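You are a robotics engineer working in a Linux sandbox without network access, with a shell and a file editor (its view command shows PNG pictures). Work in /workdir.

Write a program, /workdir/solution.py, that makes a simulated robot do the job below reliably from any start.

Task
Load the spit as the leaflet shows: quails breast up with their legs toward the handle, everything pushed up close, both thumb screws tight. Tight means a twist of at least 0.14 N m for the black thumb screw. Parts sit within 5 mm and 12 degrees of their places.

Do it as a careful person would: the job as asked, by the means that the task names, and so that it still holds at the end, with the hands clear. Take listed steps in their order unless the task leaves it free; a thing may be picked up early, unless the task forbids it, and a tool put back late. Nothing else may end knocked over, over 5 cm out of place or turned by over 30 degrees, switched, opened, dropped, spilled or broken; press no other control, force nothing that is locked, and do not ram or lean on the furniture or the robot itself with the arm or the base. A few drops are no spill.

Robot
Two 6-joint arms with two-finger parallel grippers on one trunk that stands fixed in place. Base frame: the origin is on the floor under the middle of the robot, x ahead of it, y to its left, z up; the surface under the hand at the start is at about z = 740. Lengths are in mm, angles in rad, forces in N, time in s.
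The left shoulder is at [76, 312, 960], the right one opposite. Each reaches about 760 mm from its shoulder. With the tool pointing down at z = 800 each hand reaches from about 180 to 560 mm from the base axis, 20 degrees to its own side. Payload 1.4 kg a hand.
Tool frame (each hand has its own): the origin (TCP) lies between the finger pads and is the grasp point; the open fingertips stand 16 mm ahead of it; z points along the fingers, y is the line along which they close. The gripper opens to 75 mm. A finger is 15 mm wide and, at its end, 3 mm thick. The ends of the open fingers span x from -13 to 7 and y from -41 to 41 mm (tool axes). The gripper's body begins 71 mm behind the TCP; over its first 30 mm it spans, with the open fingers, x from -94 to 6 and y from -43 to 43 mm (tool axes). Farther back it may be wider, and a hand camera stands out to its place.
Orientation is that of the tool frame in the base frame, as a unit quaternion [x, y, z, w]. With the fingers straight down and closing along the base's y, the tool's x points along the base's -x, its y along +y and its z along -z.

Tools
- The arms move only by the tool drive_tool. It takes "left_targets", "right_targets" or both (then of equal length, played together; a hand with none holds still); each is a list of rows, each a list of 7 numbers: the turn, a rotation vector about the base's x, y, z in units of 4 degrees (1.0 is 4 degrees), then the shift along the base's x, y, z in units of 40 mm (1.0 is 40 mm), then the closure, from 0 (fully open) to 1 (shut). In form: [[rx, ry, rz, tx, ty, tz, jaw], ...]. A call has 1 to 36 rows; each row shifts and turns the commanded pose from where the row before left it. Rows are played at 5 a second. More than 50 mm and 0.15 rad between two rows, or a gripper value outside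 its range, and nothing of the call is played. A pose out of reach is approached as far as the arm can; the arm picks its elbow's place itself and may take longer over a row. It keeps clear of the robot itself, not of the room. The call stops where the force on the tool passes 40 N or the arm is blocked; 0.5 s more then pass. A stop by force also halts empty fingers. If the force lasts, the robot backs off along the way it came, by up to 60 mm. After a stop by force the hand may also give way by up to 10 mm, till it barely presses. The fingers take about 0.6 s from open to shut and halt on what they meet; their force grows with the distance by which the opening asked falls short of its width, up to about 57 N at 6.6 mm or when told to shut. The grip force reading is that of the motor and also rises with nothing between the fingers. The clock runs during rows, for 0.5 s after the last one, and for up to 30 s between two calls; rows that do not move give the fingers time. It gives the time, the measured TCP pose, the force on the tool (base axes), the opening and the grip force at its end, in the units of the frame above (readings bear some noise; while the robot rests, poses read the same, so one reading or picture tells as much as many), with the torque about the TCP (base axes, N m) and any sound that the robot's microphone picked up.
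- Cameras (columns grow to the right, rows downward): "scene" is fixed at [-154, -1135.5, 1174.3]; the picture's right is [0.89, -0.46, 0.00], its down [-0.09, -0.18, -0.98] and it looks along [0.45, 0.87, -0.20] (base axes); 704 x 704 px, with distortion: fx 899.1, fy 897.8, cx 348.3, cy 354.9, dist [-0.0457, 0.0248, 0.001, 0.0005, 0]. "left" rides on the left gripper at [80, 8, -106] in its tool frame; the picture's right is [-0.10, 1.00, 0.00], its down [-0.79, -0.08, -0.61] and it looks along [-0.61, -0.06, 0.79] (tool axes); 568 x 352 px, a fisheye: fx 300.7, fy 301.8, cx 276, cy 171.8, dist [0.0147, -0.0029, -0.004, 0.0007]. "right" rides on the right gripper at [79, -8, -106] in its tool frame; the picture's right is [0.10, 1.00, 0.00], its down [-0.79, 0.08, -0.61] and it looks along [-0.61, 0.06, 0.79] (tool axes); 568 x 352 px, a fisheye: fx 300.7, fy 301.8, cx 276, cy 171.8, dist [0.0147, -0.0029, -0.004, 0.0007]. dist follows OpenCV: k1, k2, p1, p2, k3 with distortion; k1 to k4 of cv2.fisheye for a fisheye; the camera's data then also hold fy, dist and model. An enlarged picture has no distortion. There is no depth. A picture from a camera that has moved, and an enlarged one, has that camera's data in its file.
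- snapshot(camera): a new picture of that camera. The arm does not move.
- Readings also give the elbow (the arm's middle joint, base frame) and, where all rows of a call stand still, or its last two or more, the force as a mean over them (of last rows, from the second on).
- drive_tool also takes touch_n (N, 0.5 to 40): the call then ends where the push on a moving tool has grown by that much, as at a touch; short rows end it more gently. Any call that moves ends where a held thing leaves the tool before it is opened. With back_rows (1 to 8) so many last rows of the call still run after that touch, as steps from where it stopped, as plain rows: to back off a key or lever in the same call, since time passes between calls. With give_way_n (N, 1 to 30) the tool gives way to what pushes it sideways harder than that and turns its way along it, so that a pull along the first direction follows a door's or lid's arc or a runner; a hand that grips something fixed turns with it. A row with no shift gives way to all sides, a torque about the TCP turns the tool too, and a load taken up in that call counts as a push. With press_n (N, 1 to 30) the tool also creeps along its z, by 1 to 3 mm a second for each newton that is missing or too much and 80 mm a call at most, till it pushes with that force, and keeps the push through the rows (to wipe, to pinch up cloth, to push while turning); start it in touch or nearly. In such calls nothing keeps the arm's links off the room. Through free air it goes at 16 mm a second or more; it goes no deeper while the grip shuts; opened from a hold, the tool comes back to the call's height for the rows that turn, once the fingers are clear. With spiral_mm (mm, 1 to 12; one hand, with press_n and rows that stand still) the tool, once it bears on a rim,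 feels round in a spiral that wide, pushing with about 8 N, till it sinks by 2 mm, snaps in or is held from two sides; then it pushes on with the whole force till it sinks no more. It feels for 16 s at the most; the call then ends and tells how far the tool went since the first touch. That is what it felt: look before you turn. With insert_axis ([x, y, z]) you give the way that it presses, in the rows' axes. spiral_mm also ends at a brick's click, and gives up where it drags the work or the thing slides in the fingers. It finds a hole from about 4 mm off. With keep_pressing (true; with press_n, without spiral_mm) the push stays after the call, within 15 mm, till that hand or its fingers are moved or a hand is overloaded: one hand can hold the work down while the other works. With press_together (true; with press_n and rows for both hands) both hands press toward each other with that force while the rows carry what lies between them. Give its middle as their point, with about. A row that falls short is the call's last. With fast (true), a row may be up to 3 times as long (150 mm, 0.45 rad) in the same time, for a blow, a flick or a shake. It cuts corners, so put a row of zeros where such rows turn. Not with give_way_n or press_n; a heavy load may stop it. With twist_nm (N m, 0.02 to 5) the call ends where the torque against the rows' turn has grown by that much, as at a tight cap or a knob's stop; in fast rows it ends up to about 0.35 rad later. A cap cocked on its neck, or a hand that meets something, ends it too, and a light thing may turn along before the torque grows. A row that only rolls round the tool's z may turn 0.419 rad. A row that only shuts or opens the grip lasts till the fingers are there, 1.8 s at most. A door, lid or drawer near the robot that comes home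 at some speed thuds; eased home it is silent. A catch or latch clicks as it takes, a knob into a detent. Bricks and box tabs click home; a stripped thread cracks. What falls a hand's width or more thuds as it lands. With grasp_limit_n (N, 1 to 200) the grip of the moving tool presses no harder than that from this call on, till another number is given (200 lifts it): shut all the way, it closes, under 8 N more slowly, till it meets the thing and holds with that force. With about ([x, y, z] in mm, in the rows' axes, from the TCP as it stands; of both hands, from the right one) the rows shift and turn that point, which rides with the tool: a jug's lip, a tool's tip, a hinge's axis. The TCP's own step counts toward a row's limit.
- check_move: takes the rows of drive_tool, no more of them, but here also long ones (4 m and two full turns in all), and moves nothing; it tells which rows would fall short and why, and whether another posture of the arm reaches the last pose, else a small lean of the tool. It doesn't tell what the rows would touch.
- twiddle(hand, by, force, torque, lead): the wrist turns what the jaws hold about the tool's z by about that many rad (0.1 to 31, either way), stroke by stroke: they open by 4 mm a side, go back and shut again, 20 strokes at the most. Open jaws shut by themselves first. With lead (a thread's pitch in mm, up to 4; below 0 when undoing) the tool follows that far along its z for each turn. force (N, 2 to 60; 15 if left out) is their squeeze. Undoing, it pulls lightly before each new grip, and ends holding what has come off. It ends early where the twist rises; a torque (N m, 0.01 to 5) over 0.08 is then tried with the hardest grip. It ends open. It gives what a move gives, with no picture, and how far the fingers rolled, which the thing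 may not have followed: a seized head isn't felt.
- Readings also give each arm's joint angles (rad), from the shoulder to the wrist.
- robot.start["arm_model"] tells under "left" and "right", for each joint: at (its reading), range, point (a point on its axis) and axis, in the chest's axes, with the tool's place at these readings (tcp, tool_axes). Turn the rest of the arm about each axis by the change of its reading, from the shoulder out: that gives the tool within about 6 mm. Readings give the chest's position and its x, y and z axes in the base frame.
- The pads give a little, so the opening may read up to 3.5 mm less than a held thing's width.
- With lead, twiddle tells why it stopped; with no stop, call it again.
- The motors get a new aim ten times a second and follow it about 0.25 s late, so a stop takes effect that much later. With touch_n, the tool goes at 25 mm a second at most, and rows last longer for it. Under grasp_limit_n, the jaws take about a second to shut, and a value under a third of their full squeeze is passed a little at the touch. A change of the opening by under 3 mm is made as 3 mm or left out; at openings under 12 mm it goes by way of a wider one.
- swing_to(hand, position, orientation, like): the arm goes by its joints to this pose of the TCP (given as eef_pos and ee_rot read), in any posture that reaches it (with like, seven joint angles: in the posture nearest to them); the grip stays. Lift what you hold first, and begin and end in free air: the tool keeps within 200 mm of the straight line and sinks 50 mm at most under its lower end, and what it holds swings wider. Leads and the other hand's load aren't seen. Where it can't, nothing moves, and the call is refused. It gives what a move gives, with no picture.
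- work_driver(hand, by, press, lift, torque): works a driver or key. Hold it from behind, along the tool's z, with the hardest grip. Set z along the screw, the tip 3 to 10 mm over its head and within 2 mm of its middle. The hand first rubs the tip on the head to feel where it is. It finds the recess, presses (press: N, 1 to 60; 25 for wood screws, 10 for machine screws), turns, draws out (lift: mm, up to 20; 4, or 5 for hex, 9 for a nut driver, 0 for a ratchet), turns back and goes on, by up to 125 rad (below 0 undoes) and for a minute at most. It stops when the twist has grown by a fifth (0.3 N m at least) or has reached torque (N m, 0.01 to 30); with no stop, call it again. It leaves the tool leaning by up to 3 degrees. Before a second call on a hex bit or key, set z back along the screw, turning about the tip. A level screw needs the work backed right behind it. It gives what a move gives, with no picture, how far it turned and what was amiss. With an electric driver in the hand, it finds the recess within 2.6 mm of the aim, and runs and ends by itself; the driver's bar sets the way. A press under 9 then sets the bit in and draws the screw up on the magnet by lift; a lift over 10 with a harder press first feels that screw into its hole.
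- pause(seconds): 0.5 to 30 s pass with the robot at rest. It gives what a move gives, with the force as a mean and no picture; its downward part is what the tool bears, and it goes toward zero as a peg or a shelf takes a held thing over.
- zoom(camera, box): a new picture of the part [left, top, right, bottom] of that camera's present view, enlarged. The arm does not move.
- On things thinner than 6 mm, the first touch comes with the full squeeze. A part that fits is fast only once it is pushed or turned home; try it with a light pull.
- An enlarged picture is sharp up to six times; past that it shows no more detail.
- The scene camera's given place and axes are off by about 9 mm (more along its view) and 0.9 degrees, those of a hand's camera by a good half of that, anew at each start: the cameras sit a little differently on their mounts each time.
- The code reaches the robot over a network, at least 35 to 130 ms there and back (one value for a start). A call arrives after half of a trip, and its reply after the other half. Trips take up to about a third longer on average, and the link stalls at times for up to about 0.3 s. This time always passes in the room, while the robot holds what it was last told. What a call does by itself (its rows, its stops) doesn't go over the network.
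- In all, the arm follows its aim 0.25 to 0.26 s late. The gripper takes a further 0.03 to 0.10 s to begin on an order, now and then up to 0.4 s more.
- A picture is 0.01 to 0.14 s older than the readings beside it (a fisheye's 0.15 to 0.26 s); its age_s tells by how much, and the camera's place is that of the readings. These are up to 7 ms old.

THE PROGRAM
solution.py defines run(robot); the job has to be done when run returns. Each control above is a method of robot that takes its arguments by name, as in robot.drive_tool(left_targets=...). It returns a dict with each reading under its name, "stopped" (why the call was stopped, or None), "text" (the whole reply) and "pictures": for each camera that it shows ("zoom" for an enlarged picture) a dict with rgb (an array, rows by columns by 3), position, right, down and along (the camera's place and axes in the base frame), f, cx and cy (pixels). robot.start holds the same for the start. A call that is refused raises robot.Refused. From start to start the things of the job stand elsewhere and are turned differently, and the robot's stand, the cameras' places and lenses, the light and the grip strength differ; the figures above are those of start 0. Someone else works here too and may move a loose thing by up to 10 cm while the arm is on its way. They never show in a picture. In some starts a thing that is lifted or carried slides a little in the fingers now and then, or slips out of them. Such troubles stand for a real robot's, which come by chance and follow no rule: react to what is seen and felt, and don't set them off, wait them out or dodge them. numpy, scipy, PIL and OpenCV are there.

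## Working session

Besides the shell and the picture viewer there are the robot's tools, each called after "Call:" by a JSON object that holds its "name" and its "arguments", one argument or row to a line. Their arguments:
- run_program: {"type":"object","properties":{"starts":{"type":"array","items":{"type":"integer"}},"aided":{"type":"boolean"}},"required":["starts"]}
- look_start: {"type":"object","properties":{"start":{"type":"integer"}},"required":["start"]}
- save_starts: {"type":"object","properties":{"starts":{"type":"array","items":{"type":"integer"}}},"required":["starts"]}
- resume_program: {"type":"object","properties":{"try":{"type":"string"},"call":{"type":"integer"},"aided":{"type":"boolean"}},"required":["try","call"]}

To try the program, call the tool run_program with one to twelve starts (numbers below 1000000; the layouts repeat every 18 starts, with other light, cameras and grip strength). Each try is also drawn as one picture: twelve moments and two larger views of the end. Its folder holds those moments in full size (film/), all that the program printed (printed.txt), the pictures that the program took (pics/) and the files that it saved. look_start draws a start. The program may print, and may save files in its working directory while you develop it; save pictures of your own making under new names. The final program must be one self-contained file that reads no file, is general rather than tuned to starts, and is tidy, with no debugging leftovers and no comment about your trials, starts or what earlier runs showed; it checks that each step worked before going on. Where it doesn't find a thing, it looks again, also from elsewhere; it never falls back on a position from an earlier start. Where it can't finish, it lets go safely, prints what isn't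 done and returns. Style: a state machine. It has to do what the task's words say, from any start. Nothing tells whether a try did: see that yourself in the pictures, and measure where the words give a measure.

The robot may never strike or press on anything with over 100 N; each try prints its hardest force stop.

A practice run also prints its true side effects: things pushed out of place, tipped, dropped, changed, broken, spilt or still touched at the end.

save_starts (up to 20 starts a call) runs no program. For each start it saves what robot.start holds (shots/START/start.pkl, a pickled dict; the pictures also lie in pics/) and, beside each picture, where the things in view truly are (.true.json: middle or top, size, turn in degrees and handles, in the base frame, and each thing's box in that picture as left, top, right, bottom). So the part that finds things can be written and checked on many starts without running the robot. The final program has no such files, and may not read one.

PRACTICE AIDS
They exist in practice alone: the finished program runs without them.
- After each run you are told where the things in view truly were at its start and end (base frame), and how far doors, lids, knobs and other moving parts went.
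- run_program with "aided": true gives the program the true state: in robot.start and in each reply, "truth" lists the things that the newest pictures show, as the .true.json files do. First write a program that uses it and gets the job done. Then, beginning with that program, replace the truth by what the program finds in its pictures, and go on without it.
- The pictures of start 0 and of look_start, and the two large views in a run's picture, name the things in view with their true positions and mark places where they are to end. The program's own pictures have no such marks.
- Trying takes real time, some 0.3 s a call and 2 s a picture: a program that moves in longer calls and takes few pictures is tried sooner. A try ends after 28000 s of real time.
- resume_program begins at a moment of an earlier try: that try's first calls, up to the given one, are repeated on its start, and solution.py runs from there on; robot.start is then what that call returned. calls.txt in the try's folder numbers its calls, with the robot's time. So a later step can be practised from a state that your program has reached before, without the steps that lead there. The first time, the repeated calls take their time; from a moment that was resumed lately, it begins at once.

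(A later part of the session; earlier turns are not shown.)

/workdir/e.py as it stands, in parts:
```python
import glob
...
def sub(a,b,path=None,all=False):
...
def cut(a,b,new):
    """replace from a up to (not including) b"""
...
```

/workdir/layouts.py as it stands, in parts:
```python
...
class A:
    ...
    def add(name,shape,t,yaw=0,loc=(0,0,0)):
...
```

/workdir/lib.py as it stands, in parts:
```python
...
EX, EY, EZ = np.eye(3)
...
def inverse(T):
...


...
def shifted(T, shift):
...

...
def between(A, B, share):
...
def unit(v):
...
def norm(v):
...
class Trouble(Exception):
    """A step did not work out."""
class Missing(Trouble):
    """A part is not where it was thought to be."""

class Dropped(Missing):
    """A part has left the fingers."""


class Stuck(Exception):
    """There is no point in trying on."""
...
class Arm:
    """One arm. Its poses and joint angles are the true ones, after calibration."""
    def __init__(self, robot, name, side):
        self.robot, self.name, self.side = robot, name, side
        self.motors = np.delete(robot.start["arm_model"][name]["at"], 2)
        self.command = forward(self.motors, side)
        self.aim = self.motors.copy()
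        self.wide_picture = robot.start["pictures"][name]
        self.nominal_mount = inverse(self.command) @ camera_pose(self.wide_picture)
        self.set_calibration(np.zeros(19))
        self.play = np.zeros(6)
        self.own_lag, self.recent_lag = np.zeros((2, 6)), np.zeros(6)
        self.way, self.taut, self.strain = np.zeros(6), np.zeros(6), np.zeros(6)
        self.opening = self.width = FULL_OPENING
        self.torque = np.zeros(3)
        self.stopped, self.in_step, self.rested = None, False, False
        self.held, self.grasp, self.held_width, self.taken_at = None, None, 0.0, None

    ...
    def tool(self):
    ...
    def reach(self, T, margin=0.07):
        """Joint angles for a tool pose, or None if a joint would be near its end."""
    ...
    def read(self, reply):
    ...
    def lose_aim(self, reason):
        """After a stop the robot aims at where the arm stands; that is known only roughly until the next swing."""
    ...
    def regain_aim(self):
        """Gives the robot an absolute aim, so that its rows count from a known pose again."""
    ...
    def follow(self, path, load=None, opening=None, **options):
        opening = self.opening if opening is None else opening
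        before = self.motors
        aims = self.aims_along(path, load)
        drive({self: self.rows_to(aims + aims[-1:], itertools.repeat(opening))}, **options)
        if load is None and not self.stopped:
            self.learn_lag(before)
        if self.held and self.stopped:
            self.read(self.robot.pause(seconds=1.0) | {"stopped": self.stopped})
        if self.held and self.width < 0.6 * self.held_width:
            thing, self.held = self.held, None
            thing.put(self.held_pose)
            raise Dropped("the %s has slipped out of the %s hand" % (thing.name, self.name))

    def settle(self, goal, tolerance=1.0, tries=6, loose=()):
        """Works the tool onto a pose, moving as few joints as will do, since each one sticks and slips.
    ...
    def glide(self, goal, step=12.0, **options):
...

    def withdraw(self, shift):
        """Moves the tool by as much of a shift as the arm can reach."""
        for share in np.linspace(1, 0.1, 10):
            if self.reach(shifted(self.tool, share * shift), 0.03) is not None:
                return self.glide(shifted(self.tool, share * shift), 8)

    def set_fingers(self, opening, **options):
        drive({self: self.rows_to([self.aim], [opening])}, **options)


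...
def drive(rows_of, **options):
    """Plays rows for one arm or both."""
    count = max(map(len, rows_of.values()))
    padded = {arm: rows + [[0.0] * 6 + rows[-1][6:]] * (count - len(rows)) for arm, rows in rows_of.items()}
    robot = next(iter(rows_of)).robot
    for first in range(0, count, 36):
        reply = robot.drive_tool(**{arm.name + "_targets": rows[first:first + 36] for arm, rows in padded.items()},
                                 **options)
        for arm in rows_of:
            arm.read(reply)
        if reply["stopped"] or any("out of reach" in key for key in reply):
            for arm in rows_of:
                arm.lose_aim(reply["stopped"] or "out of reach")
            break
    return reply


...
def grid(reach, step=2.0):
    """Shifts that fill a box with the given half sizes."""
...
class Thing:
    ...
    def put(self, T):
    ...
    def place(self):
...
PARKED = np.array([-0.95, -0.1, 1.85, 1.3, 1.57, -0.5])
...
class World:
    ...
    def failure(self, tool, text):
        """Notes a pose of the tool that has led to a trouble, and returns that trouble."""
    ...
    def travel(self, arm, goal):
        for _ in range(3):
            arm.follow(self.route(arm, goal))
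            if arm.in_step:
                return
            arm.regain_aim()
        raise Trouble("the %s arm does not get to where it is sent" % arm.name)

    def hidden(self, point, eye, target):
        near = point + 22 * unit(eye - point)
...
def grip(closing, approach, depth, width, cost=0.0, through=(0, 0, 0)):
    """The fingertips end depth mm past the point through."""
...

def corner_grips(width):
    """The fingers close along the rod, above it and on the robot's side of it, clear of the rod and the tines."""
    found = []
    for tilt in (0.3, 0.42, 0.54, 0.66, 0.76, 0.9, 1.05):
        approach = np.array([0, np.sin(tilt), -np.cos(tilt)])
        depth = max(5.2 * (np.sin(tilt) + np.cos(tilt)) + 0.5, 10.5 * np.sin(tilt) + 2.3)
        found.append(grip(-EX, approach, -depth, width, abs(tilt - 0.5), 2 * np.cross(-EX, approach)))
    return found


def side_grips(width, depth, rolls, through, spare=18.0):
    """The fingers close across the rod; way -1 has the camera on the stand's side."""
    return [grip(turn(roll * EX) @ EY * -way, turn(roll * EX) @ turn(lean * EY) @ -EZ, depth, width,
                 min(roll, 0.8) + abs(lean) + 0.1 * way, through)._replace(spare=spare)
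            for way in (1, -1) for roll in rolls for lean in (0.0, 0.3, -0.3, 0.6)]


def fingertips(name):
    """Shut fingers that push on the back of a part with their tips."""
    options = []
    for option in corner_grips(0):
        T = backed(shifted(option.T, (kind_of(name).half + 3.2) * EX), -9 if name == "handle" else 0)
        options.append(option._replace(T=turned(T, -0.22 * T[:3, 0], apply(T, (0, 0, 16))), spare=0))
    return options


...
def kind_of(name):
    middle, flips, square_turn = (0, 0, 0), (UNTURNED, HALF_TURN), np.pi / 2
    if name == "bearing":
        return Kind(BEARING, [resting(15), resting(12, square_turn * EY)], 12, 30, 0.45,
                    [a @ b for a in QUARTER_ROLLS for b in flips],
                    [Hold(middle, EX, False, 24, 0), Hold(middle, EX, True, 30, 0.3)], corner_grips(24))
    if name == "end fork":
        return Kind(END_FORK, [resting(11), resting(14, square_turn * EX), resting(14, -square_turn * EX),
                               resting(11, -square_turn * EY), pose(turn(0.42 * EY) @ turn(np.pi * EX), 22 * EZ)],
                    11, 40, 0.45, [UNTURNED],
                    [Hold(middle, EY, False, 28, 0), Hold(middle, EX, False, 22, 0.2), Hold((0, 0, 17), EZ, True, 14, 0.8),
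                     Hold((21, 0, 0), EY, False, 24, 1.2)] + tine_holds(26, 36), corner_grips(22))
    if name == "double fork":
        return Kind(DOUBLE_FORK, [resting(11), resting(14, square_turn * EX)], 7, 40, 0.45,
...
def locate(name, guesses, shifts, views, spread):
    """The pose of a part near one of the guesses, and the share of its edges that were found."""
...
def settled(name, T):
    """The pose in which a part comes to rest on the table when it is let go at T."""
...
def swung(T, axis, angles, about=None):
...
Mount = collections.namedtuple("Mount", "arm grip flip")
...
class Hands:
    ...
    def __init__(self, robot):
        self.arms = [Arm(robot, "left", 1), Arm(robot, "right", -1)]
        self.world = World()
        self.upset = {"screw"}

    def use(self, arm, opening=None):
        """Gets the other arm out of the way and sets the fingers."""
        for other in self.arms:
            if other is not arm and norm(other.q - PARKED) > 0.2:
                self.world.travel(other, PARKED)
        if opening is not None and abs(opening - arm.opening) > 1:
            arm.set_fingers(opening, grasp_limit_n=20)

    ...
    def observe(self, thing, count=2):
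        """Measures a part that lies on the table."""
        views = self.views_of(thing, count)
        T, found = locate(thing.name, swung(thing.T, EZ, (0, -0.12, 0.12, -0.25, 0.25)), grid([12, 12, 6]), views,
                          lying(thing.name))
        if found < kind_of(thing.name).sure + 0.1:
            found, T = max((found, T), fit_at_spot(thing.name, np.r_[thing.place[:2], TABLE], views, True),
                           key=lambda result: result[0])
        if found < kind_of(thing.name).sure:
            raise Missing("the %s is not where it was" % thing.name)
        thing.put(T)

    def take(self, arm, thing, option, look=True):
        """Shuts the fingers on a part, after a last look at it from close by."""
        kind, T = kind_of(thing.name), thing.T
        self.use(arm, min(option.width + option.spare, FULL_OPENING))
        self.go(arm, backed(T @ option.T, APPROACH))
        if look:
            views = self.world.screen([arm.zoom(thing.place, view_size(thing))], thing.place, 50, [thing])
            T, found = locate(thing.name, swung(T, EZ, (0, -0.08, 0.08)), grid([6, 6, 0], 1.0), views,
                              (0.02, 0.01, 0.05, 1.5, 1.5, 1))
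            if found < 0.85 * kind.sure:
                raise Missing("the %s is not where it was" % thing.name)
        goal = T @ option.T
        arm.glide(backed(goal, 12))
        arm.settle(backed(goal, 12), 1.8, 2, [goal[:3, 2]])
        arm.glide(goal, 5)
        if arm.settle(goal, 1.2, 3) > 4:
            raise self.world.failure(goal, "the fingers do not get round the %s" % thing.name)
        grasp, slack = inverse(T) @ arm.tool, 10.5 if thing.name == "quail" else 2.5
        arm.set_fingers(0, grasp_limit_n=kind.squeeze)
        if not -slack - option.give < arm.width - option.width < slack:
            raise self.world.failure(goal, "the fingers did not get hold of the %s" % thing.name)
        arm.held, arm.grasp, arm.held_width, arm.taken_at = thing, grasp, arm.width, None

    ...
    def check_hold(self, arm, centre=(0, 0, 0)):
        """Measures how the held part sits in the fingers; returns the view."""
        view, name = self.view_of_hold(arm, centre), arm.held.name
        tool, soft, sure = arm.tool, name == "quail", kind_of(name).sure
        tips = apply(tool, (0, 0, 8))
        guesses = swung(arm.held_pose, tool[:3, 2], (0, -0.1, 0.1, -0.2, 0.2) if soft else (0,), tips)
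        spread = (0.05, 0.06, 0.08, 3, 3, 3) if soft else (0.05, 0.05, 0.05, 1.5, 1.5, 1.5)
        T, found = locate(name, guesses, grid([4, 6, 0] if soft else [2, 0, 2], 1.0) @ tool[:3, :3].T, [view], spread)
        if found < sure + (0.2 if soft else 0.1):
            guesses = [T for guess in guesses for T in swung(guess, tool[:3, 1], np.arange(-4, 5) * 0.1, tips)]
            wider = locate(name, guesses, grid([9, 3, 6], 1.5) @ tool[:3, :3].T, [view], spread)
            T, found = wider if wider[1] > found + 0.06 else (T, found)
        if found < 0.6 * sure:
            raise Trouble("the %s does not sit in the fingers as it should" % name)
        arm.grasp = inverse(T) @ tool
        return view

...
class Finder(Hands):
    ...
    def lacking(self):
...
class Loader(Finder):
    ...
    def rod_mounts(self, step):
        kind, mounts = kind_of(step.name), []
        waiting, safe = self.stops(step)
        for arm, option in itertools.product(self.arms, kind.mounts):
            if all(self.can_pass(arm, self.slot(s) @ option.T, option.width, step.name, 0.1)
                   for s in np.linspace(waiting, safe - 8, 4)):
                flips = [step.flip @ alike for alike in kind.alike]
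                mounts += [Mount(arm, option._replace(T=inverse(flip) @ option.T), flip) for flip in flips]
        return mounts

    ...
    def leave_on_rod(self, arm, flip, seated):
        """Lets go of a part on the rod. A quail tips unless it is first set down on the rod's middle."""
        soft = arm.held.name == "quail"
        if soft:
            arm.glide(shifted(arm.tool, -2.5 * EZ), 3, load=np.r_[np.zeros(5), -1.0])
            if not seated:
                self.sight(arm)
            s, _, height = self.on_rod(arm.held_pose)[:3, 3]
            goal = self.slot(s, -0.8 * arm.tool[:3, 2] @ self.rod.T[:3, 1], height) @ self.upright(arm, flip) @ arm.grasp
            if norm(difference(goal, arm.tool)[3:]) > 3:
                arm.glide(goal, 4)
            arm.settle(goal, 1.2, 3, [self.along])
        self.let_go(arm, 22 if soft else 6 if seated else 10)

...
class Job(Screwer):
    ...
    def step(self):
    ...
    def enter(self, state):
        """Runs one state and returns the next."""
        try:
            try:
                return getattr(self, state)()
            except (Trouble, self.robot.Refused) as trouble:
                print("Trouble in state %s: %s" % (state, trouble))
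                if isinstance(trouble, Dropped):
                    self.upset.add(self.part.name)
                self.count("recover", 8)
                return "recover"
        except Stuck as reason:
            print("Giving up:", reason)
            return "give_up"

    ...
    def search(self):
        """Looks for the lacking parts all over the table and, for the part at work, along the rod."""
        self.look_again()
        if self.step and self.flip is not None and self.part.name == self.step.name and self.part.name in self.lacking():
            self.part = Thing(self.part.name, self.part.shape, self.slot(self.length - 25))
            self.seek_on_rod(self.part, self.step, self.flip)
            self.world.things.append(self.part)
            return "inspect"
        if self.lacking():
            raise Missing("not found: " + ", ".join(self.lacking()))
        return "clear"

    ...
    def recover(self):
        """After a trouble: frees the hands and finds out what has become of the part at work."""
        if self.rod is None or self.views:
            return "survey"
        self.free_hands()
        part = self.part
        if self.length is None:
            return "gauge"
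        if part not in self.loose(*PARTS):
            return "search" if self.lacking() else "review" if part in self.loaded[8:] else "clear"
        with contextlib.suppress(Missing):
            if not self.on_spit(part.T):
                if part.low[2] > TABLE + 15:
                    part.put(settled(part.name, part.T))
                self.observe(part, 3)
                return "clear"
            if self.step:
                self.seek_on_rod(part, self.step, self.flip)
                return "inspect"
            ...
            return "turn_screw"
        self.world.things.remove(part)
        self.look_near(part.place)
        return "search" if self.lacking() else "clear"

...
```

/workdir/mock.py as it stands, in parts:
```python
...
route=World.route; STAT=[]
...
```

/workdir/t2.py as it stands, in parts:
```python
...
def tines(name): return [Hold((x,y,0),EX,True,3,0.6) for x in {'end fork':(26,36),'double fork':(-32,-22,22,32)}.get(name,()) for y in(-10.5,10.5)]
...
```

```bash
cd /workdir && grep -nE "boss|slide|sunk|stroke|azimuth|swing|STATE|TROUBLE|settle miss|!!" runs/046_start15/log.txt | sed -n '/^638:/,$p' | cut -c1-170 | grep -v "None$" | head -50; echo; for s in 0 1 2 4 7 9 12 13 15 17; do awk '/STATE mount/{p=1; print FILENAME, $0; next} /STATE/{p=0} p&&/slide|TROUBLE/' runs/046_start$s/log.txt | cut -c1-110; done | grep -B1 -A4 -E "slide [a-z]+ (2[0-3]|1?[0-9])\.[0-9]/28" | head -120
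```

```text
638:1585   boss [487.5 -25.2 839.3] tip [487.6 -30.9 839.6] miss [-1.2 2.7 0.0] tool [483.9 -40.2 878.2]
639:1592   settle miss 2.2 r[-0.4 0.2 0.1] d[-0.9 1.9 -0.3] insert
640:1599   slide right 7.5/8.5 r[0.0 0.4 0.0] d[-1.4 -0.9 0.4] 23.6
642:1601   find_boss end fork 0.48 [484.7 -28.7 817.6] y86.9 r[0.1 -0.0 0.4] d[-3.9 -0.0 -2.4] TRUE [491, -11, 824] y90 t0
643:1601   boss [484.8 -28.9 838.6] tip [484.7 -29.0 835.0] miss [15.4 41.2 0.0] tool [481.7 -38.1 873.7]
646:1605 STATE turn_screw screw
649:1615   sunk 4.3 [486.5 -29.1 869.1] x[-0.7 -0.8 -57.3] z[-21.8 -53.0 1.0] [486.3 -29.3 818.4] x[0.8 57.3 -0.2] z[-0.5 0.2 57.3] TRUE [491, -29, 857] y81 t0
650:1615   swing right [-9.7 0.0 5.3] x[27.5 -0.0 50.3] z[50.3 0.0 -27.5] (np.float64(-4.516039439535327), np.float64(-6.872233929727672)) 0.5s
651:1621   settle miss 8.0 r[0.7 -1.1 0.2] d[6.4 3.9 7.0] tighten
653:1628   settle miss 8.1 r[0.7 -0.9 0.1] d[7.0 3.4 6.9] tighten
655:1635   settle miss 8.1 r[0.5 -1.5 0.3] d[6.6 3.6 6.8] tighten
657:1642   settle miss 8.2 r[0.6 -1.2 0.2] d[6.5 4.1 7.2] tighten
659:1649   settle miss 8.1 r[0.8 -1.0 0.0] d[6.3 4.2 7.8] tighten
661:1656   settle miss 8.6 r[0.7 -0.9 -0.3] d[7.3 3.6 8.4] tighten
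663:1663   settle miss 8.8 r[1.2 -0.7 -0.1] d[6.6 4.9 9.7] tighten
665:1670   settle miss 9.7 r[1.2 -1.0 -0.0] d[8.9 2.7 7.1] tighten
667:1677   settle miss 6.9 r[1.1 -0.3 0.1] d[5.8 3.0 4.1] tighten
669:1684   settle miss 10.2 r[1.1 -0.8 0.1] d[8.7 4.7 6.7] tighten
671:1691   settle miss 8.3 r[0.7 -0.9 0.1] d[7.0 3.7 7.1] tighten
673:1698   settle miss 7.6 r[0.6 -0.8 0.2] d[6.0 3.8 8.0] tighten
675:1705   settle miss 7.0 r[0.6 -0.6 -0.2] d[5.7 3.7 4.7] tighten
677:1712   settle miss 8.1 r[0.7 -0.8 0.2] d[6.4 4.2 7.5] tighten
679:1719   settle miss 10.1 r[1.1 -1.3 0.1] d[7.7 5.3 9.8] tighten
681:1726   settle miss 9.7 r[0.7 -0.7 0.2] d[8.2 4.5 7.1] tighten
683:1733   settle miss 8.8 r[0.7 -0.7 -0.3] d[7.7 3.2 9.5] tighten
685:1740   settle miss 7.6 r[0.7 -0.6 0.2] d[6.0 3.8 9.5] tighten
686:1742 !! drive_tool {'stopped': 'stopped in row 11 (right hand): the held thing left the tool; the commanded pose is now the measured one'}
687:1742   stroke r[2.8 0.4 -56.3] d[-0.9 6.3 1.1] [-2.0 4.0 -1.0] 0.0 stopped in row 11 (right hand): the held thing left the tool; the commanded pose is now the measure
688:1748   settle miss 1.7 r[0.3 0.1 -0.1] d[0.6 -1.5 0.1] tighten
689:1750 !! drive_tool {'stopped': 'stopped in row 18 (right hand): the torque grew by the amount asked; the commanded pose is now the measured one'}
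690:1750   stroke r[-0.5 -1.1 -42.2] d[-3.4 -0.1 -0.3] [-1.0 5.0 14.0] 23.6 stopped in row 18 (right hand): the torque grew by the amount asked; the commanded pose is now
691:1757 !! drive_tool {'stopped': 'stopped in row 17 (right hand): the held thing left the tool; the commanded pose is now the measured one'}
692:1757   stroke r[2.2 -0.5 -44.4] d[-1.7 8.1 8.2] [-1.0 0.0 1.0] 0.8 stopped in row 17 (right hand): the held thing left the tool; the commanded pose is now the measure
693:1764 !! drive_tool {'stopped': 'stopped in row 6 (right hand): the torque grew by the amount asked; the commanded pose is now the measured one'}
694:1764   stroke r[-0.1 -0.7 -10.5] d[-1.5 -1.1 -0.5] [-4.0 1.0 10.0] 23.4 stopped in row 6 (right hand): the torque grew by the amount asked; the commanded pose is now 
697:1777   sunk 10.2 [485.3 -35.7 863.1] x[-1.2 0.1 -57.3] z[-21.8 -53.0 0.4] [485.6 -31.4 818.4] x[1.4 57.3 -0.1] z[-0.6 0.1 57.3] TRUE [490, -37, 852] y77 t0
699:1778 STATE fetch screw
700:1778 STATE finish screw
701:1780 SPENT 5677 173.229515808 {'swing_to': array([9.0, 9.6, 7.8]), 'pause': array([258.0, 455.0, 48288.3]), 'snapshot': array([48.0, 78.3, 0.0]), 'drive_tool': array(

runs/046_start0/log.txt  218 STATE mount bearing
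 230   slide right 23.1/28.0 r[-0.8 0.0 0.1] d[-0.0 -0.5 0.1] 23.8
 242   slide right 8.9/28.0 r[-0.5 0.0 -0.3] d[0.8 -0.5 3.5] 23.8
 246 TROUBLE Trouble a straight move leaves the reach of the right arm ['<module>', 'mount', 'thread', 'slide'
runs/046_start0/log.txt  289 STATE mount bearing
 299   slide right 27.4/28.0 r[-0.0 -0.3 -0.0] d[2.2 -0.0 0.1] 23.8
 303   slide right 28.8/21.0 r[1.0 -0.3 0.5] d[0.9 -0.5 -1.3] 23.8
--
runs/046_start9/log.txt  500 STATE mount double fork
 514   slide right 22.4/28.0 r[-0.9 0.0 -0.4] d[0.1 -0.1 -0.8] 13.3
 526   slide right 11.9/28.0 r[-0.5 0.0 -0.6] d[-0.1 -0.3 -0.6] 13.3
 540   slide right 23.6/28.0 r[-0.8 -0.4 -0.3] d[1.7 -0.3 0.3] 13.3
 540 TROUBLE Trouble the double fork does not go onto the rod ['_run_module_as_main', '_run_code', '<module>',
runs/046_start13/log.txt  177 STATE mount bearing
 186   slide right 29.5/28.0 r[0.0 -0.2 0.2] d[-0.0 0.0 -0.7] 23.5
 188   slide right 21.4/21.0 r[-0.0 0.0 0.0] d[-0.2 0.0 -1.3] 23.5
--
 863   slide right 1.4/20.0 r[-3.0 0.8 -1.1] d[2.8 -1.5 0.4] 21.5
 877   slide right 22.7/28.0 r[-0.1 -0.1 -0.8] d[2.7 -0.7 -2.1] 21.5
 890   slide right 25.4/28.0 r[-0.2 -0.3 -0.1] d[2.4 -0.4 1.2] 21.5
 897   slide right 17.3/20.0 r[-0.2 0.1 0.1] d[2.6 -1.7 -0.4] 21.5
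runs/046_start15/log.txt  966 STATE mount handle
 975   slide right 27.1/28.0 r[0.2 -0.3 -0.2] d[1.3 -0.0 1.2] 26.0
```

```bash
cd /workdir && grep -E "on rod|rod \[" runs/046_start15/log.txt | cut -c1-170 | tail -22; cat runs/046_start15/printed.txt | tail; ls runs/046_start15 | grep -v "^f[0-9]"
```

```text
 409   on rod quail [93.9 0.3 -0.9] x[57.3 -0.3 0.1] z[-0.1 -1.0 57.3] roll 1 TRUE [491, 247, 824] y-91 t0
 515   on rod quail [94.7 3.5 -4.1] x[57.3 1.2 0.2] z[-0.3 5.4 57.0] roll -5 TRUE [492, 247, 824] y-91 t0
 515   on rod double fork [147.2 -0.0 -0.1] x[57.2 -3.4 -0.1] z[0.1 -0.0 57.3] roll 0 TRUE [490, 193, 819] y87 t0
 553     before TRUE [491, -6, 825] y-90 t2 rod [485.8 340.7 821.9] [484.8 -6.5 820.2]
 564   on rod quail [346.2 0.6 -0.0] x[57.3 0.4 0.4] z[-0.4 -1.4 57.3] roll 1 TRUE [491, -6, 824] y-90 t0
 599     before TRUE [488, 140, 824] y-93 t4 rod [485.8 340.7 821.9] [485.2 140.8 820.9]
 611   on rod double fork [147.2 -0.0 -0.1] x[57.3 0.3 -0.1] z[0.1 -0.2 57.3] roll 0 TRUE [491, 193, 819] y89 t0
 611   on rod quail [201.6 -2.9 -0.8] x[57.3 -2.2 0.2] z[-0.2 -1.1 57.3] roll 1 TRUE [488, 139, 824] y-93 t0
 670   on rod quail [201.9 -1.5 -1.5] x[57.3 -0.9 0.3] z[-0.3 -1.7 57.3] roll 2 TRUE [489, 139, 824] y-91 t0
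 670   on rod double fork [255.1 -0.2 -0.2] x[57.3 -2.3 -0.1] z[0.1 -0.2 57.3] roll 0 TRUE [490, 85, 819] y-92 t0
 712     before TRUE [491, -13, 824] y-90 t2 rod [485.8 340.7 821.9] [484.8 -12.7 820.2]
 725   on rod double fork [254.4 -0.2 -0.1] x[57.3 -2.4 0.1] z[-0.1 -1.0 57.3] roll 1 TRUE [490, 85, 819] y-92 t0
 725   on rod quail [352.3 0.2 0.4] x[57.3 -0.0 -0.1] z[0.1 -0.5 57.3] roll 0 TRUE [491, -13, 824] y-90 t0
 755     before TRUE [489, 32, 824] y-94 t2 rod [485.8 340.7 821.9] [484.9 33.8 820.4]
 767   on rod double fork [255.7 -0.1 -0.1] x[57.3 -1.0 -0.1] z[0.1 -0.6 57.3] roll 1 TRUE [490, 85, 819] y-91 t0
 767   on rod quail [309.8 -1.6 -0.2] x[57.2 -3.2 0.3] z[-0.4 -0.5 57.3] roll 1 TRUE [489, 31, 824] y-94 t0
 945   on rod quail [310.3 0.1 -2.6] x[57.3 -0.4 0.2] z[-0.2 -1.1 57.3] roll 1 TRUE [490, 31, 824] y-91 t0
 945   on rod end fork [365.6 0.1 -0.1] x[-57.2 3.4 0.2] z[0.2 0.2 57.3] roll 0 TRUE [491, -10, 824] y89 t0
 993   on rod handle [430.5 0.3 0.2] x[57.3 -0.2 -0.6] z[0.6 -0.1 57.3] roll 0 TRUE [491, -90, 819] y-90 t1
1001   on rod quail [308.3 0.1 -0.4] x[57.3 -1.0 0.5] z[-0.5 -1.1 57.3] roll 1 TRUE [490, 31, 824] y-91 t0
1007   on rod quail [201.6 -2.2 -0.0] x[57.3 -0.1 0.1] z[-0.1 -1.4 57.3] roll 1 TRUE [488, 139, 824] y-91 t0
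1013   on rod quail [93.4 0.8 -0.5] x[57.3 -0.4 0.3] z[-0.3 -0.9 57.3] roll 1 TRUE [492, 247, 824] y-91 t0
Trouble in state clear: the screw is not where it was
Trouble in state fetch: the fingers do not get round the end fork
Trouble in state set_screw: the screw does not go into the boss
Trouble in state fetch: the fingers do not get round the screw
loaded 9 screws 2
calls.txt
film
film.png
lag.txt
log.txt
pics
printed.txt
solution.py
```

```bash
cd /workdir && cat > ed3.py <<'EOF'
from e import *
# A: a stop resets both arms
sub('''        self.robot, self.name, self.side = robot, name, side
''','''        self.robot, self.name, self.side, self.partner = robot, name, side, None
''')
sub('''            for arm in rows_of:
                arm.lose_aim(reply["stopped"] or "out of reach")
            break
''','''            for either in (arm, arm.partner):
                either.read(reply)
                either.lose_aim(reply["stopped"] or "out of reach")
            break
''')
sub('''"""Plays rows for one arm or both."""''','''"""Plays rows for one arm or both. A stop of one resets the aim of both."""''')
sub('''        self.arms = [Arm(robot, "left", 1), Arm(robot, "right", -1)]
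''','''        self.arms = left, right = Arm(robot, "left", 1), Arm(robot, "right", -1)
        left.partner, right.partner = right, left
''')
sub('''        for other in self.arms:
            if other is not arm and norm(other.q - PARKED) > 0.2:
                self.world.travel(other, PARKED)
''','''        if norm(arm.partner.q - PARKED) > 0.2:
            self.world.travel(arm.partner, PARKED)
''')
cut('''        for _ in range(3):
            arm.follow(self.route(arm, goal))''','''        raise Trouble("the %s arm does not get''','''        for _ in range(3):
            if not arm.in_step:
                arm.regain_aim()
            arm.follow(self.route(arm, goal))
            if arm.in_step and np.abs(arm.q - goal).max() < 0.04:
                return
            arm.in_step = False
''')
cut('''    def withdraw(self, shift):''','''    def set_fingers''','''    def glide_toward(self, goal, step=8.0, **options):
        """Moves the tool as far toward a pose as the arm can reach."""
        for share in np.linspace(1, 0.1, 10):
            if self.reach(between(self.tool, goal, share), 0.03) is not None:
                return self.glide(between(self.tool, goal, share), step, **options)

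    def withdraw(self, shift):
        self.glide_toward(shifted(self.tool, shift))

''')
# B
cut('''def corner_grips(width):''','''def side_grips''','''def corner_grips(width, tines=True):
    """The fingers close along the rod, above it and on the robot's side of it, clear of the rod and the tines."""
    found = []
    for tilt in (0.3, 0.42, 0.54, 0.66, 0.76, 0.9, 1.05):
        approach = np.array([0, np.sin(tilt), -np.cos(tilt)])
        depth = max(5.2 * (np.sin(tilt) + np.cos(tilt)) + 0.5, tines * (10.5 * np.sin(tilt) + 2.3))
        found.append(grip(-EX, approach, -depth, width, abs(tilt - 0.5), 2 * np.cross(-EX, approach)))
    return found


''')
sub('''for option in corner_grips(0):''','''for option in corner_grips(0, name != "bearing"):''')
sub('''corner_grips(24))''','''corner_grips(24, False))''')
# D
sub('''                flips = [step.flip @ alike for alike in kind.alike]
                mounts += [Mount(arm, option._replace(T=inverse(flip) @ option.T), flip) for flip in flips]
''','''                cost = option.cost + 4 * abs(option.T[0, 2]) * (step.name == "quail")  # Held aslant, a quail pivots.
                mounts += [Mount(arm, option._replace(T=inverse(flip) @ option.T, cost=cost), flip)
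                           for flip in (step.flip @ alike for alike in kind.alike)]
''')
cut('''        if found < sure + (0.2 if soft else 0.1):''','''        arm.grasp = inverse(T) @ tool
        return view''','''        if found < sure + 0.1:
            guesses = guesses if soft else swung(arm.held_pose, tool[:3, 1], np.arange(-4, 5) * 0.1, tips)
            wider = locate(name, guesses, grid([9, 3, 6], 1.5) @ tool[:3, :3].T, [view], spread)
            T, found = wider if wider[1] > found + 0.06 else (T, found)
        if found < (0.95 if soft else 0.6) * sure:
            raise Trouble("the %s does not sit in the fingers as it should" % name)
''')
sub('''            arm.glide(shifted(arm.tool, -2.5 * EZ), 3, load''','''            arm.glide_toward(shifted(arm.tool, -2.5 * EZ), 3, load''')
sub('''                arm.glide(goal, 4)
            arm.settle(goal, 1.2, 3, [self.along])''','''                arm.glide_toward(goal, 4)
            arm.settle(goal, 1.2, 3, [self.along])''')
# F
sub('''        self.world.things.remove(part)
        self.look_near''','''        self.world.things.remove(part)
        self.upset.add(part.name)
        self.look_near''')
sub('''                if isinstance(trouble, Dropped):
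                    self.upset.add(self.part.name)
''','')
sub('''class Dropped(Missing):
    """A part has left the fingers."""


''','')
sub('raise Dropped(','raise Missing(')
sub('''        if self.lacking():
            raise Missing("not found''','''        if self.lacking():
            self.upset.update(self.lacking())
            raise Missing("not found''')
# G
cut('''            T, found = locate(thing.name, swung(T, EZ, (0, -0.08, 0.08)), grid([6, 6, 0], 1.0), views,''','''            if found < 0.85''','''            sight = unit(thing.place - views[0].eye)
            level = unit(np.cross(sight, EZ))
            other = np.cross(level, sight) * [2.2, 2.2, 1]  # The part's height is known better than its place.
            shifts = grid([7, 7, 0], 1.0) @ [level, other / (other @ np.cross(level, sight)), sight]
            T, found = locate(thing.name, swung(T, EZ, (0, -0.08, 0.08)), shifts, views, (0.03, 0.03, 0.05, 1.5, 1.5, 1.2))
''')
sub('''        if arm.settle(goal, 1.2, 3) > 4:
            raise self.world.failure(goal, "the fingers do not get round''','''        if arm.settle(goal, 1.2, 3) > 3 and arm.settle(goal, 2.0, 3) > 4:
            raise self.world.failure(goal, "the fingers do not get round''')
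sub('''            raise Missing("the %s is not where it was" % thing.name)
        thing.put(T)
''','''            raise Missing("the %s is not where it was" % thing.name)
        error = T[2, 3] - settled(thing.name, T)[2, 3]
        thing.put(shifted(T, -0.6 * error * EZ * (abs(error) < 8 and thing.name not in ("quail", "screw"))))
''')
EOF
python3 ed3.py && grep -n "Dropped" src/*.py exp_common.py; cat build.sh; sed -n 68,120p mock.py; cat layouts.py | head -60
```

```text
#!/bin/bash
# lib.py = library + development helpers; solution.py = that + an experiment file
cd /workdir; cat src/[a-z]_*.py exp_common.py > lib.py; cat lib.py $1 > solution.py; python3 -m py_compile solution.py
def tr2(j,t,m):
    a=t.place[:2].copy(); t0=time.time(); tr(j,t,m); print('   transfer',t.name,a,'->',t.place[:2],sys._getframe(1).f_code.co_name,'%.0fs'%(time.time()-t0),flush=True)
Job.transfer=tr2
dr=Hands.drag
def dr2(j,*a): print('   DRAG'); dr(j,*a)
Hands.drag=dr2
lf=Hands.lift
def lf2(j,arm,t,o):
    c=grip_cost(j.world,arm,t.T,o,(t,))
    if c>2.8: print('   lift cost %.1f'%c,t.name,arm.name,sys._getframe(1).f_code.co_name)
    lf(j,arm,t,o)
Hands.lift=lf2
bs=Screwer.best_swing
def bs2(j,*a):
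    r=bs(j,*a); print('   swing',r[0].name,'tilt %.2f'%(2*r[1].cost),'%.2f'%(r[2]-r[3])); return r
Screwer.best_swing=bs2
def mock(s):
    j0=layout(s); rb=R(); job=JOB[0]=Job(rb); job.world,job.rod,job.length=j0.world,j0.rod,448.
    for a in job.arms: a.in_step=True; a.motors=a.aim=SURVEY_JOINTS[-1].copy(); a.command=forward(a.aim,a.side)
    state='clear'; T0=time.time(); seq=[]; STAT.clear()
    print('== layout',s,job.rod.place,flush=True)
    while state and state not in('recover','give_up'):
        out(state,job.step.name if job.step else 'screw'); seq.append(state)
        try: state=job.enter(state)
        except Exception: traceback.print_exc(limit=-4); break
    print('   end',state,len(job.loaded),len(job.screws),'changes',seq.count('change_hands'),'calls',rb.calls,'rows',rb.rows,'pics',rb.pics,'cpu %.0f'%(time.time()-T0),'routes %d %.0fs'%(len(STAT),sum(x[0] for x in STAT)),flush=True)
    return job
if __name__=='__main__':
    for s in map(int,sys.argv[1:]): mock(s)
from dev import *
import json,glob
class A:
    def __init__(s,name,side): s.name=name; s.side=side; s.base=np.eye(4); s.offsets=np.zeros(6); s.held=None; s.width=75; s.shift=np.zeros(3)
    shift_at=Arm.shift_at; reach=Arm.reach; tool_at=Arm.tool_at
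def truth_of(s):
    seen={}
    return pickle.load(open(f'/workdir/surveys/seen.pkl','rb'))[s]
def job0(s): return pickle.load(open('/workdir/surveys/furniture.pkl','rb'))[s]['collar']
def layout(s,off=(0,0,0)):
    job=Loader.__new__(Loader); job.arms=[A('left',1),A('right',-1)]; W=job.world=World(); job.loaded=[]; job.length=451.
    T=truth_of(s); tr=lambda n:[t for t in T if n in t['name']]
    def add(name,shape,t,yaw=0,loc=(0,0,0)):
        th=Thing(name,shape,flat(np.array(t['centre'])+off,deg(t['yaw']+yaw))@pose(None,loc)); W.things.append(th); return th
    add('bearing',BEARING,tr('bearing')[0])
    for t in tr('end fork'): add('end fork',END_FORK,t,0,(-17.5,0,-5))
    for t in tr('double'): add('double fork',DOUBLE_FORK,t)
    for t in tr('raw quail'): add('quail',QUAIL,t,0,(0,0,-5.5))
    for t in tr('handle'): add('handle',HANDLE,t)
    for t in tr('black'):
        J=load_state(f'/workdir/surveys/job{s}.pkl'); P=np.array(t['centre'])-job0(s)+J.rod.place; m=min(J.world.named('screw'),key=lambda k:norm(k.place-P))
        R=m.T[:3,:3] if norm(m.place-P)<50 else turn(np.pi/2*EY); W.things.append(Thing('screw',SCREW,pose(R,t['centre'])@pose(None,(-13.5,0,0))))
    qs=tr('raw quail'); add('tray',TRAY,tr('tray')[0] if tr('tray') else dict(centre=np.mean([q['centre'] for q in qs],0)-[0,0,24],yaw=np.mean([q['yaw'] for q in qs])-1)); h=add('holder',HOLDER,tr('holder')[0])
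    F=pickle.load(open('/workdir/surveys/furniture.pkl','rb'))[s]; c=F['collar']+[0,0,1]; W.things.append(Thing('leaflet',LEAFLET,F['leaflet'])); W.border=F['border']
    S=flat(np.array(c)+off,deg(-90)); job.rod=Thing('rod',ROD,S); W.things+=[Thing('stand',STAND,S),job.rod]
    return job
```

```bash
cd /workdir && for s in 0 1 2 4 7 9 12 13 15 17; do grep -E "check_hold quail" runs/046_start$s/log.txt | awk -v s=$s '{printf "%s:%s ", $1, $4} END{print " <- start " s}'; done
```

```text
422:0.31 422:0.42 463:0.48 463:0.50 468:0.43 468:0.53  <- start 0
 <- start 1
292:0.56 292:0.68 421:0.68 426:0.67  <- start 2
 <- start 4
563:0.29 563:0.39 604:0.50 604:0.57 644:0.46 644:0.57 649:0.66  <- start 7
365:0.50 365:0.55 370:0.53 370:0.63  <- start 9
 <- start 12
 <- start 13
318:0.67 323:0.69 534:0.64 539:0.69 691:0.62 696:0.72  <- start 15
554:0.49 554:0.48 559:0.45 559:0.48 733:0.55 733:0.55 738:0.59  <- start 17
```

```bash
cd /workdir && for s in 0 2 7 9 15 17; do echo start $s; grep -E "check_hold quail|took [a-z]+ quail|TROUBLE.*quail" runs/046_start$s/log.txt | cut -c1-175; done
```

```text
start 0
 419   took right quail 54.3 [-3.1 0.0 6.9] x[-54.7 0.0 16.9] z[-16.9 0.0 -54.7]
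 422   check_hold quail 0.31 [361.7 -231.8 785.9] y-83.1 r[1.5 0.3 5.5] d[-1.4 2.8 0.2] TRUE [362, -235, 783] y-89 t29
 422   check_hold quail 0.42 [359.9 -229.7 781.6] y-90.0 r[0.0 46.2 -1.4] d[-5.0 1.2 -4.5] TRUE [362, -235, 783] y-89 t29
 422 TROUBLE Trouble the quail sits askew in the fingers ['_run_module_as_main', '_run_code', '<module>', 'fetch']
 460   took right quail 54.3 [-4.0 -3.7 13.2] x[57.3 0.0 0.0] z[0.0 23.4 -52.3]
 463   check_hold quail 0.48 [355.4 -231.1 783.2] y-94.4 r[0.6 0.7 -4.3] d[-4.4 1.0 -1.9] TRUE [359, -231, 789] y-96 t1
 463   check_hold quail 0.50 [355.1 -233.4 784.7] y-101.5 r[1.3 -38.9 -20.7] d[0.4 0.2 0.4] TRUE [359, -231, 789] y-96 t1
 468   check_hold quail 0.43 [534.0 -166.1 817.3] y-92.7 r[0.8 -1.6 -2.8] d[3.2 0.2 -1.2] TRUE [538, -163, 825] y-91 t1
 468   check_hold quail 0.53 [536.0 -162.9 817.5] y-92.1 r[0.7 -38.0 -11.8] d[3.8 2.3 -0.6] TRUE [538, -163, 825] y-91 t1
 503 TROUBLE Missing the quail is not seen on the rod ['_run_module_as_main', '_run_code', '<module>', 'inspect', 'measure_on_rod']
 532   took left quail 53.5 [-5.4 -0.9 8.3] x[-56.3 -0.1 -10.8] z[10.4 16.4 -53.9]
 572   took left quail 53.5 [-3.1 -3.4 11.1] x[-55.2 -15.2 -1.4] z[-3.6 18.1 -54.2]
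 607 TROUBLE Missing the quail is not where it was ['<module>', 'clear', 'transfer', 'lift', 'take']
 635   took left quail 55.1 [-5.6 -2.9 11.7] x[-55.9 5.4 -11.3] z[12.5 23.9 -50.5]
start 2
 289   took right quail 53.8 [-4.0 -0.6 6.9] x[-57.3 0.0 0.0] z[0.0 11.4 -56.2]
 292   check_hold quail 0.56 [390.1 -289.2 783.3] y-92.7 r[0.5 0.0 -6.3] d[-0.9 1.8 -1.3] TRUE [389, -288, 789] y-92 t1
 292   check_hold quail 0.68 [390.2 -289.9 782.0] y-92.5 r[0.0 21.4 -1.6] d[-1.0 2.1 -3.8] TRUE [389, -288, 789] y-92 t1
 295 TROUBLE Dropped the quail has slipped out of the right hand ['mount', 'thread', 'go', 'travel', 'followed', 'follow']
 315 TROUBLE Trouble there is no place to lay the quail ['_run_code', '<module>', 'clear', 'transfer', 'plan_transfer']
 332 TROUBLE Trouble there is no place to lay the quail ['_run_code', '<module>', 'clear', 'transfer', 'plan_transfer']
 359   took right quail 48.4 [-10.1 12.3 -10.4] x[57.0 3.7 -4.6] z[5.9 -35.8 44.3]
 361 TROUBLE Dropped the quail has slipped out of the right hand ['clear', 'transfer', 'lift', 'withdraw', 'glide', 'followed', 'follow']
 389 TROUBLE Trouble the fingers did not get hold of the quail ['clear', 'transfer', 'lift', 'take', 'failure']
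 418   took right quail 54.9 [-4.0 -3.7 13.2] x[57.3 0.0 0.0] z[0.0 23.4 -52.3]
 421   check_hold quail 0.68 [386.3 -165.3 782.9] y-99.4 r[1.8 1.4 -5.0] d[-2.2 1.8 -0.2] TRUE [386, -167, 790] y-100 t0
 426   check_hold quail 0.67 [589.1 -209.6 816.4] y-89.6 r[1.1 -0.5 0.1] d[-0.7 0.2 -1.4] TRUE [590, -213, 825] y-90 t1
 463   took left quail 56.9 [3.1 -2.2 5.9] x[54.7 -12.7 11.2] z[16.9 41.1 -36.1]
start 7
 560   took right quail 54.7 [-3.1 0.0 6.9] x[-54.7 0.0 16.9] z[-16.9 0.0 -54.7]
 563   check_hold quail 0.29 [374.4 -332.6 786.2] y-97.3 r[-0.7 0.7 1.4] d[1.9 0.5 -1.6] TRUE [375, -335, 786] y-99 t20
 563   check_hold quail 0.39 [376.0 -335.0 787.2] y-93.9 r[3.0 40.7 3.6] d[3.5 2.5 -4.8] TRUE [375, -335, 786] y-99 t20
 563 TROUBLE Trouble the quail sits askew in the fingers ['_run_module_as_main', '_run_code', '<module>', 'fetch']
 601   took right quail 55.8 [-4.0 -3.7 13.2] x[57.3 0.0 0.0] z[0.0 23.4 -52.3]
 604   check_hold quail 0.50 [365.5 -337.9 785.7] y-105.8 r[1.5 1.3 -5.5] d[3.3 -2.7 -2.3] TRUE [372, -332, 791] y-102 t1
 604   check_hold quail 0.57 [370.2 -333.3 783.6] y-101.9 r[-2.5 -39.0 -11.7] d[1.6 0.4 -2.5] TRUE [372, -332, 791] y-102 t1
 604 TROUBLE Trouble the quail sits askew in the fingers ['_run_module_as_main', '_run_code', '<module>', 'fetch']
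 641   took right quail 53.2 [-2.3 0.0 6.5] x[47.3 0.0 -32.4] z[-32.4 0.0 -47.3]
 644   check_hold quail 0.46 [368.2 -329.4 789.1] y-108.1 r[-3.2 1.1 -5.2] d[-0.6 -1.2 0.4] TRUE [371, -330, 790] y-102 t4
 644   check_hold quail 0.57 [367.2 -327.2 784.8] y-101.9 r[-0.4 -17.4 1.2] d[-1.5 -2.6 -2.1] TRUE [371, -330, 790] y-102 t4
 649   check_hold quail 0.66 [536.2 -159.7 821.3] y-90.6 r[-0.1 0.2 -0.4] d[-1.2 0.2 -1.1] TRUE [540, -162, 829] y-91 t2
 656 TROUBLE Dropped the quail has slipped out of the right hand ['mount', 'thread', 'slide', 'followed', 'follow']
start 9
 362   took right quail 54.0 [-4.0 0.0 7.0] x[-57.3 0.0 0.0] z[0.0 0.0 -57.3]
 365   check_hold quail 0.50 [356.2 -370.8 788.3] y-96.2 r[0.2 0.5 -0.1] d[0.3 -0.0 -1.1] TRUE [358, -371, 792] y-96 t0
 365   check_hold quail 0.55 [354.8 -371.7 786.1] y-95.2 r[-0.0 21.8 0.8] d[0.4 -1.4 -5.7] TRUE [358, -371, 792] y-96 t0
 370   check_hold quail 0.53 [532.3 -362.0 816.4] y-88.6 r[-0.0 -0.9 1.1] d[0.9 -1.5 -2.3] TRUE [535, -362, 823] y-89 t1
 370   check_hold quail 0.63 [532.7 -363.8 814.4] y-89.3 r[0.1 20.8 0.1] d[0.8 -1.1 -7.2] TRUE [535, -362, 823] y-89 t1
 410   took right quail 56.6 [4.0 -1.9 6.3] x[57.3 0.0 0.0] z[0.0 36.9 -43.8]
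 444   took left quail 56.2 [4.0 -1.6 6.6] x[-57.3 0.0 0.0] z[0.0 29.9 -48.8]
start 15
 315   took right quail 54.0 [-4.0 0.0 7.0] x[-57.3 0.0 0.0] z[0.0 0.0 -57.3]
 318   check_hold quail 0.67 [288.0 -278.1 786.8] y-88.4 r[-0.0 -0.8 0.4] d[2.9 0.5 -2.3] TRUE [291, -276, 794] y-88 t0
 323   check_hold quail 0.69 [483.1 -164.5 817.4] y-90.1 r[0.4 -0.1 0.0] d[0.4 0.1 -0.6] TRUE [487, -163, 826] y-90 t1
 355   took left quail 57.6 [4.0 -1.9 6.3] x[-57.3 0.0 0.0] z[0.0 36.9 -43.8]
 531   took right quail 52.8 [-4.0 -0.6 6.9] x[57.3 0.0 0.0] z[0.0 11.4 -56.2]
 534   check_hold quail 0.64 [289.3 -153.8 786.0] y-103.4 r[0.9 -0.4 -6.5] d[1.6 0.4 -1.6] TRUE [293, -154, 793] y-103 t1
 539   check_hold quail 0.69 [483.7 -162.5 818.0] y-89.9 r[0.9 -0.4 0.2] d[-0.8 -0.2 -0.5] TRUE [488, -162, 826] y-90 t0
 575   took left quail 55.5 [-4.0 -3.7 13.2] x[-57.3 0.0 0.0] z[0.0 23.4 -52.3]
 688   took right quail 54.0 [-4.0 -0.6 6.9] x[57.3 0.0 0.0] z[0.0 11.4 -56.2]
 691   check_hold quail 0.62 [294.2 -27.3 783.1] y-94.2 r[0.5 -0.3 -5.7] d[-0.4 0.1 -2.9] TRUE [298, -27, 790] y-94 t1
 696   check_hold quail 0.72 [482.8 -161.0 819.5] y-89.9 r[0.6 -0.3 0.3] d[-0.9 -0.3 -1.5] TRUE [487, -161, 828] y-90 t1
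 735   took left quail 56.2 [-4.0 -3.7 13.2] x[-57.3 0.0 0.0] z[0.0 23.4 -52.3]
start 17
 551   took right quail 53.8 [-4.0 -0.6 6.9] x[-57.3 0.0 0.0] z[0.0 11.4 -56.2]
 554   check_hold quail 0.49 [416.4 -192.2 783.8] y-86.5 r[0.8 1.1 -6.5] d[-1.3 2.8 -0.8] TRUE [419, -193, 788] y-85 t2
 554   check_hold quail 0.48 [415.7 -191.7 781.4] y-89.0 r[-1.6 13.7 -4.5] d[-3.0 2.5 -4.0] TRUE [419, -193, 788] y-85 t2
 559   check_hold quail 0.45 [582.3 -310.7 816.1] y-89.6 r[0.6 -1.1 0.5] d[0.3 0.1 -0.8] TRUE [585, -311, 821] y-89 t2
 559   check_hold quail 0.48 [582.2 -310.3 815.2] y-89.9 r[-1.3 18.4 4.2] d[-1.0 0.1 -2.7] TRUE [585, -311, 821] y-89 t2
 601   took right quail 56.2 [5.7 -1.9 5.6] x[-47.3 -24.3 21.4] z[-32.4 35.5 -31.2]
 730   took right quail 53.4 [-4.0 -0.6 6.9] x[-57.3 0.0 0.0] z[0.0 11.4 -56.2]
 733   check_hold quail 0.55 [427.0 -319.0 783.3] y-94.7 r[0.6 0.6 -5.6] d[3.1 0.5 -0.4] TRUE [430, -319, 788] y-95 t1
 733   check_hold quail 0.55 [427.0 -319.0 783.2] y-94.7 r[-0.5 23.0 -1.2] d[3.3 1.1 -3.5] TRUE [430, -319, 788] y-95 t1
 738   check_hold quail 0.59 [586.8 -311.7 819.2] y-89.3 r[0.9 -1.3 0.6] d[0.7 -0.3 -1.6] TRUE [590, -311, 826] y-90 t0
 772   took right quail 56.2 [4.9 -1.5 6.4] x[-54.7 -8.9 14.4] z[-16.9 28.6 -46.7]
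```

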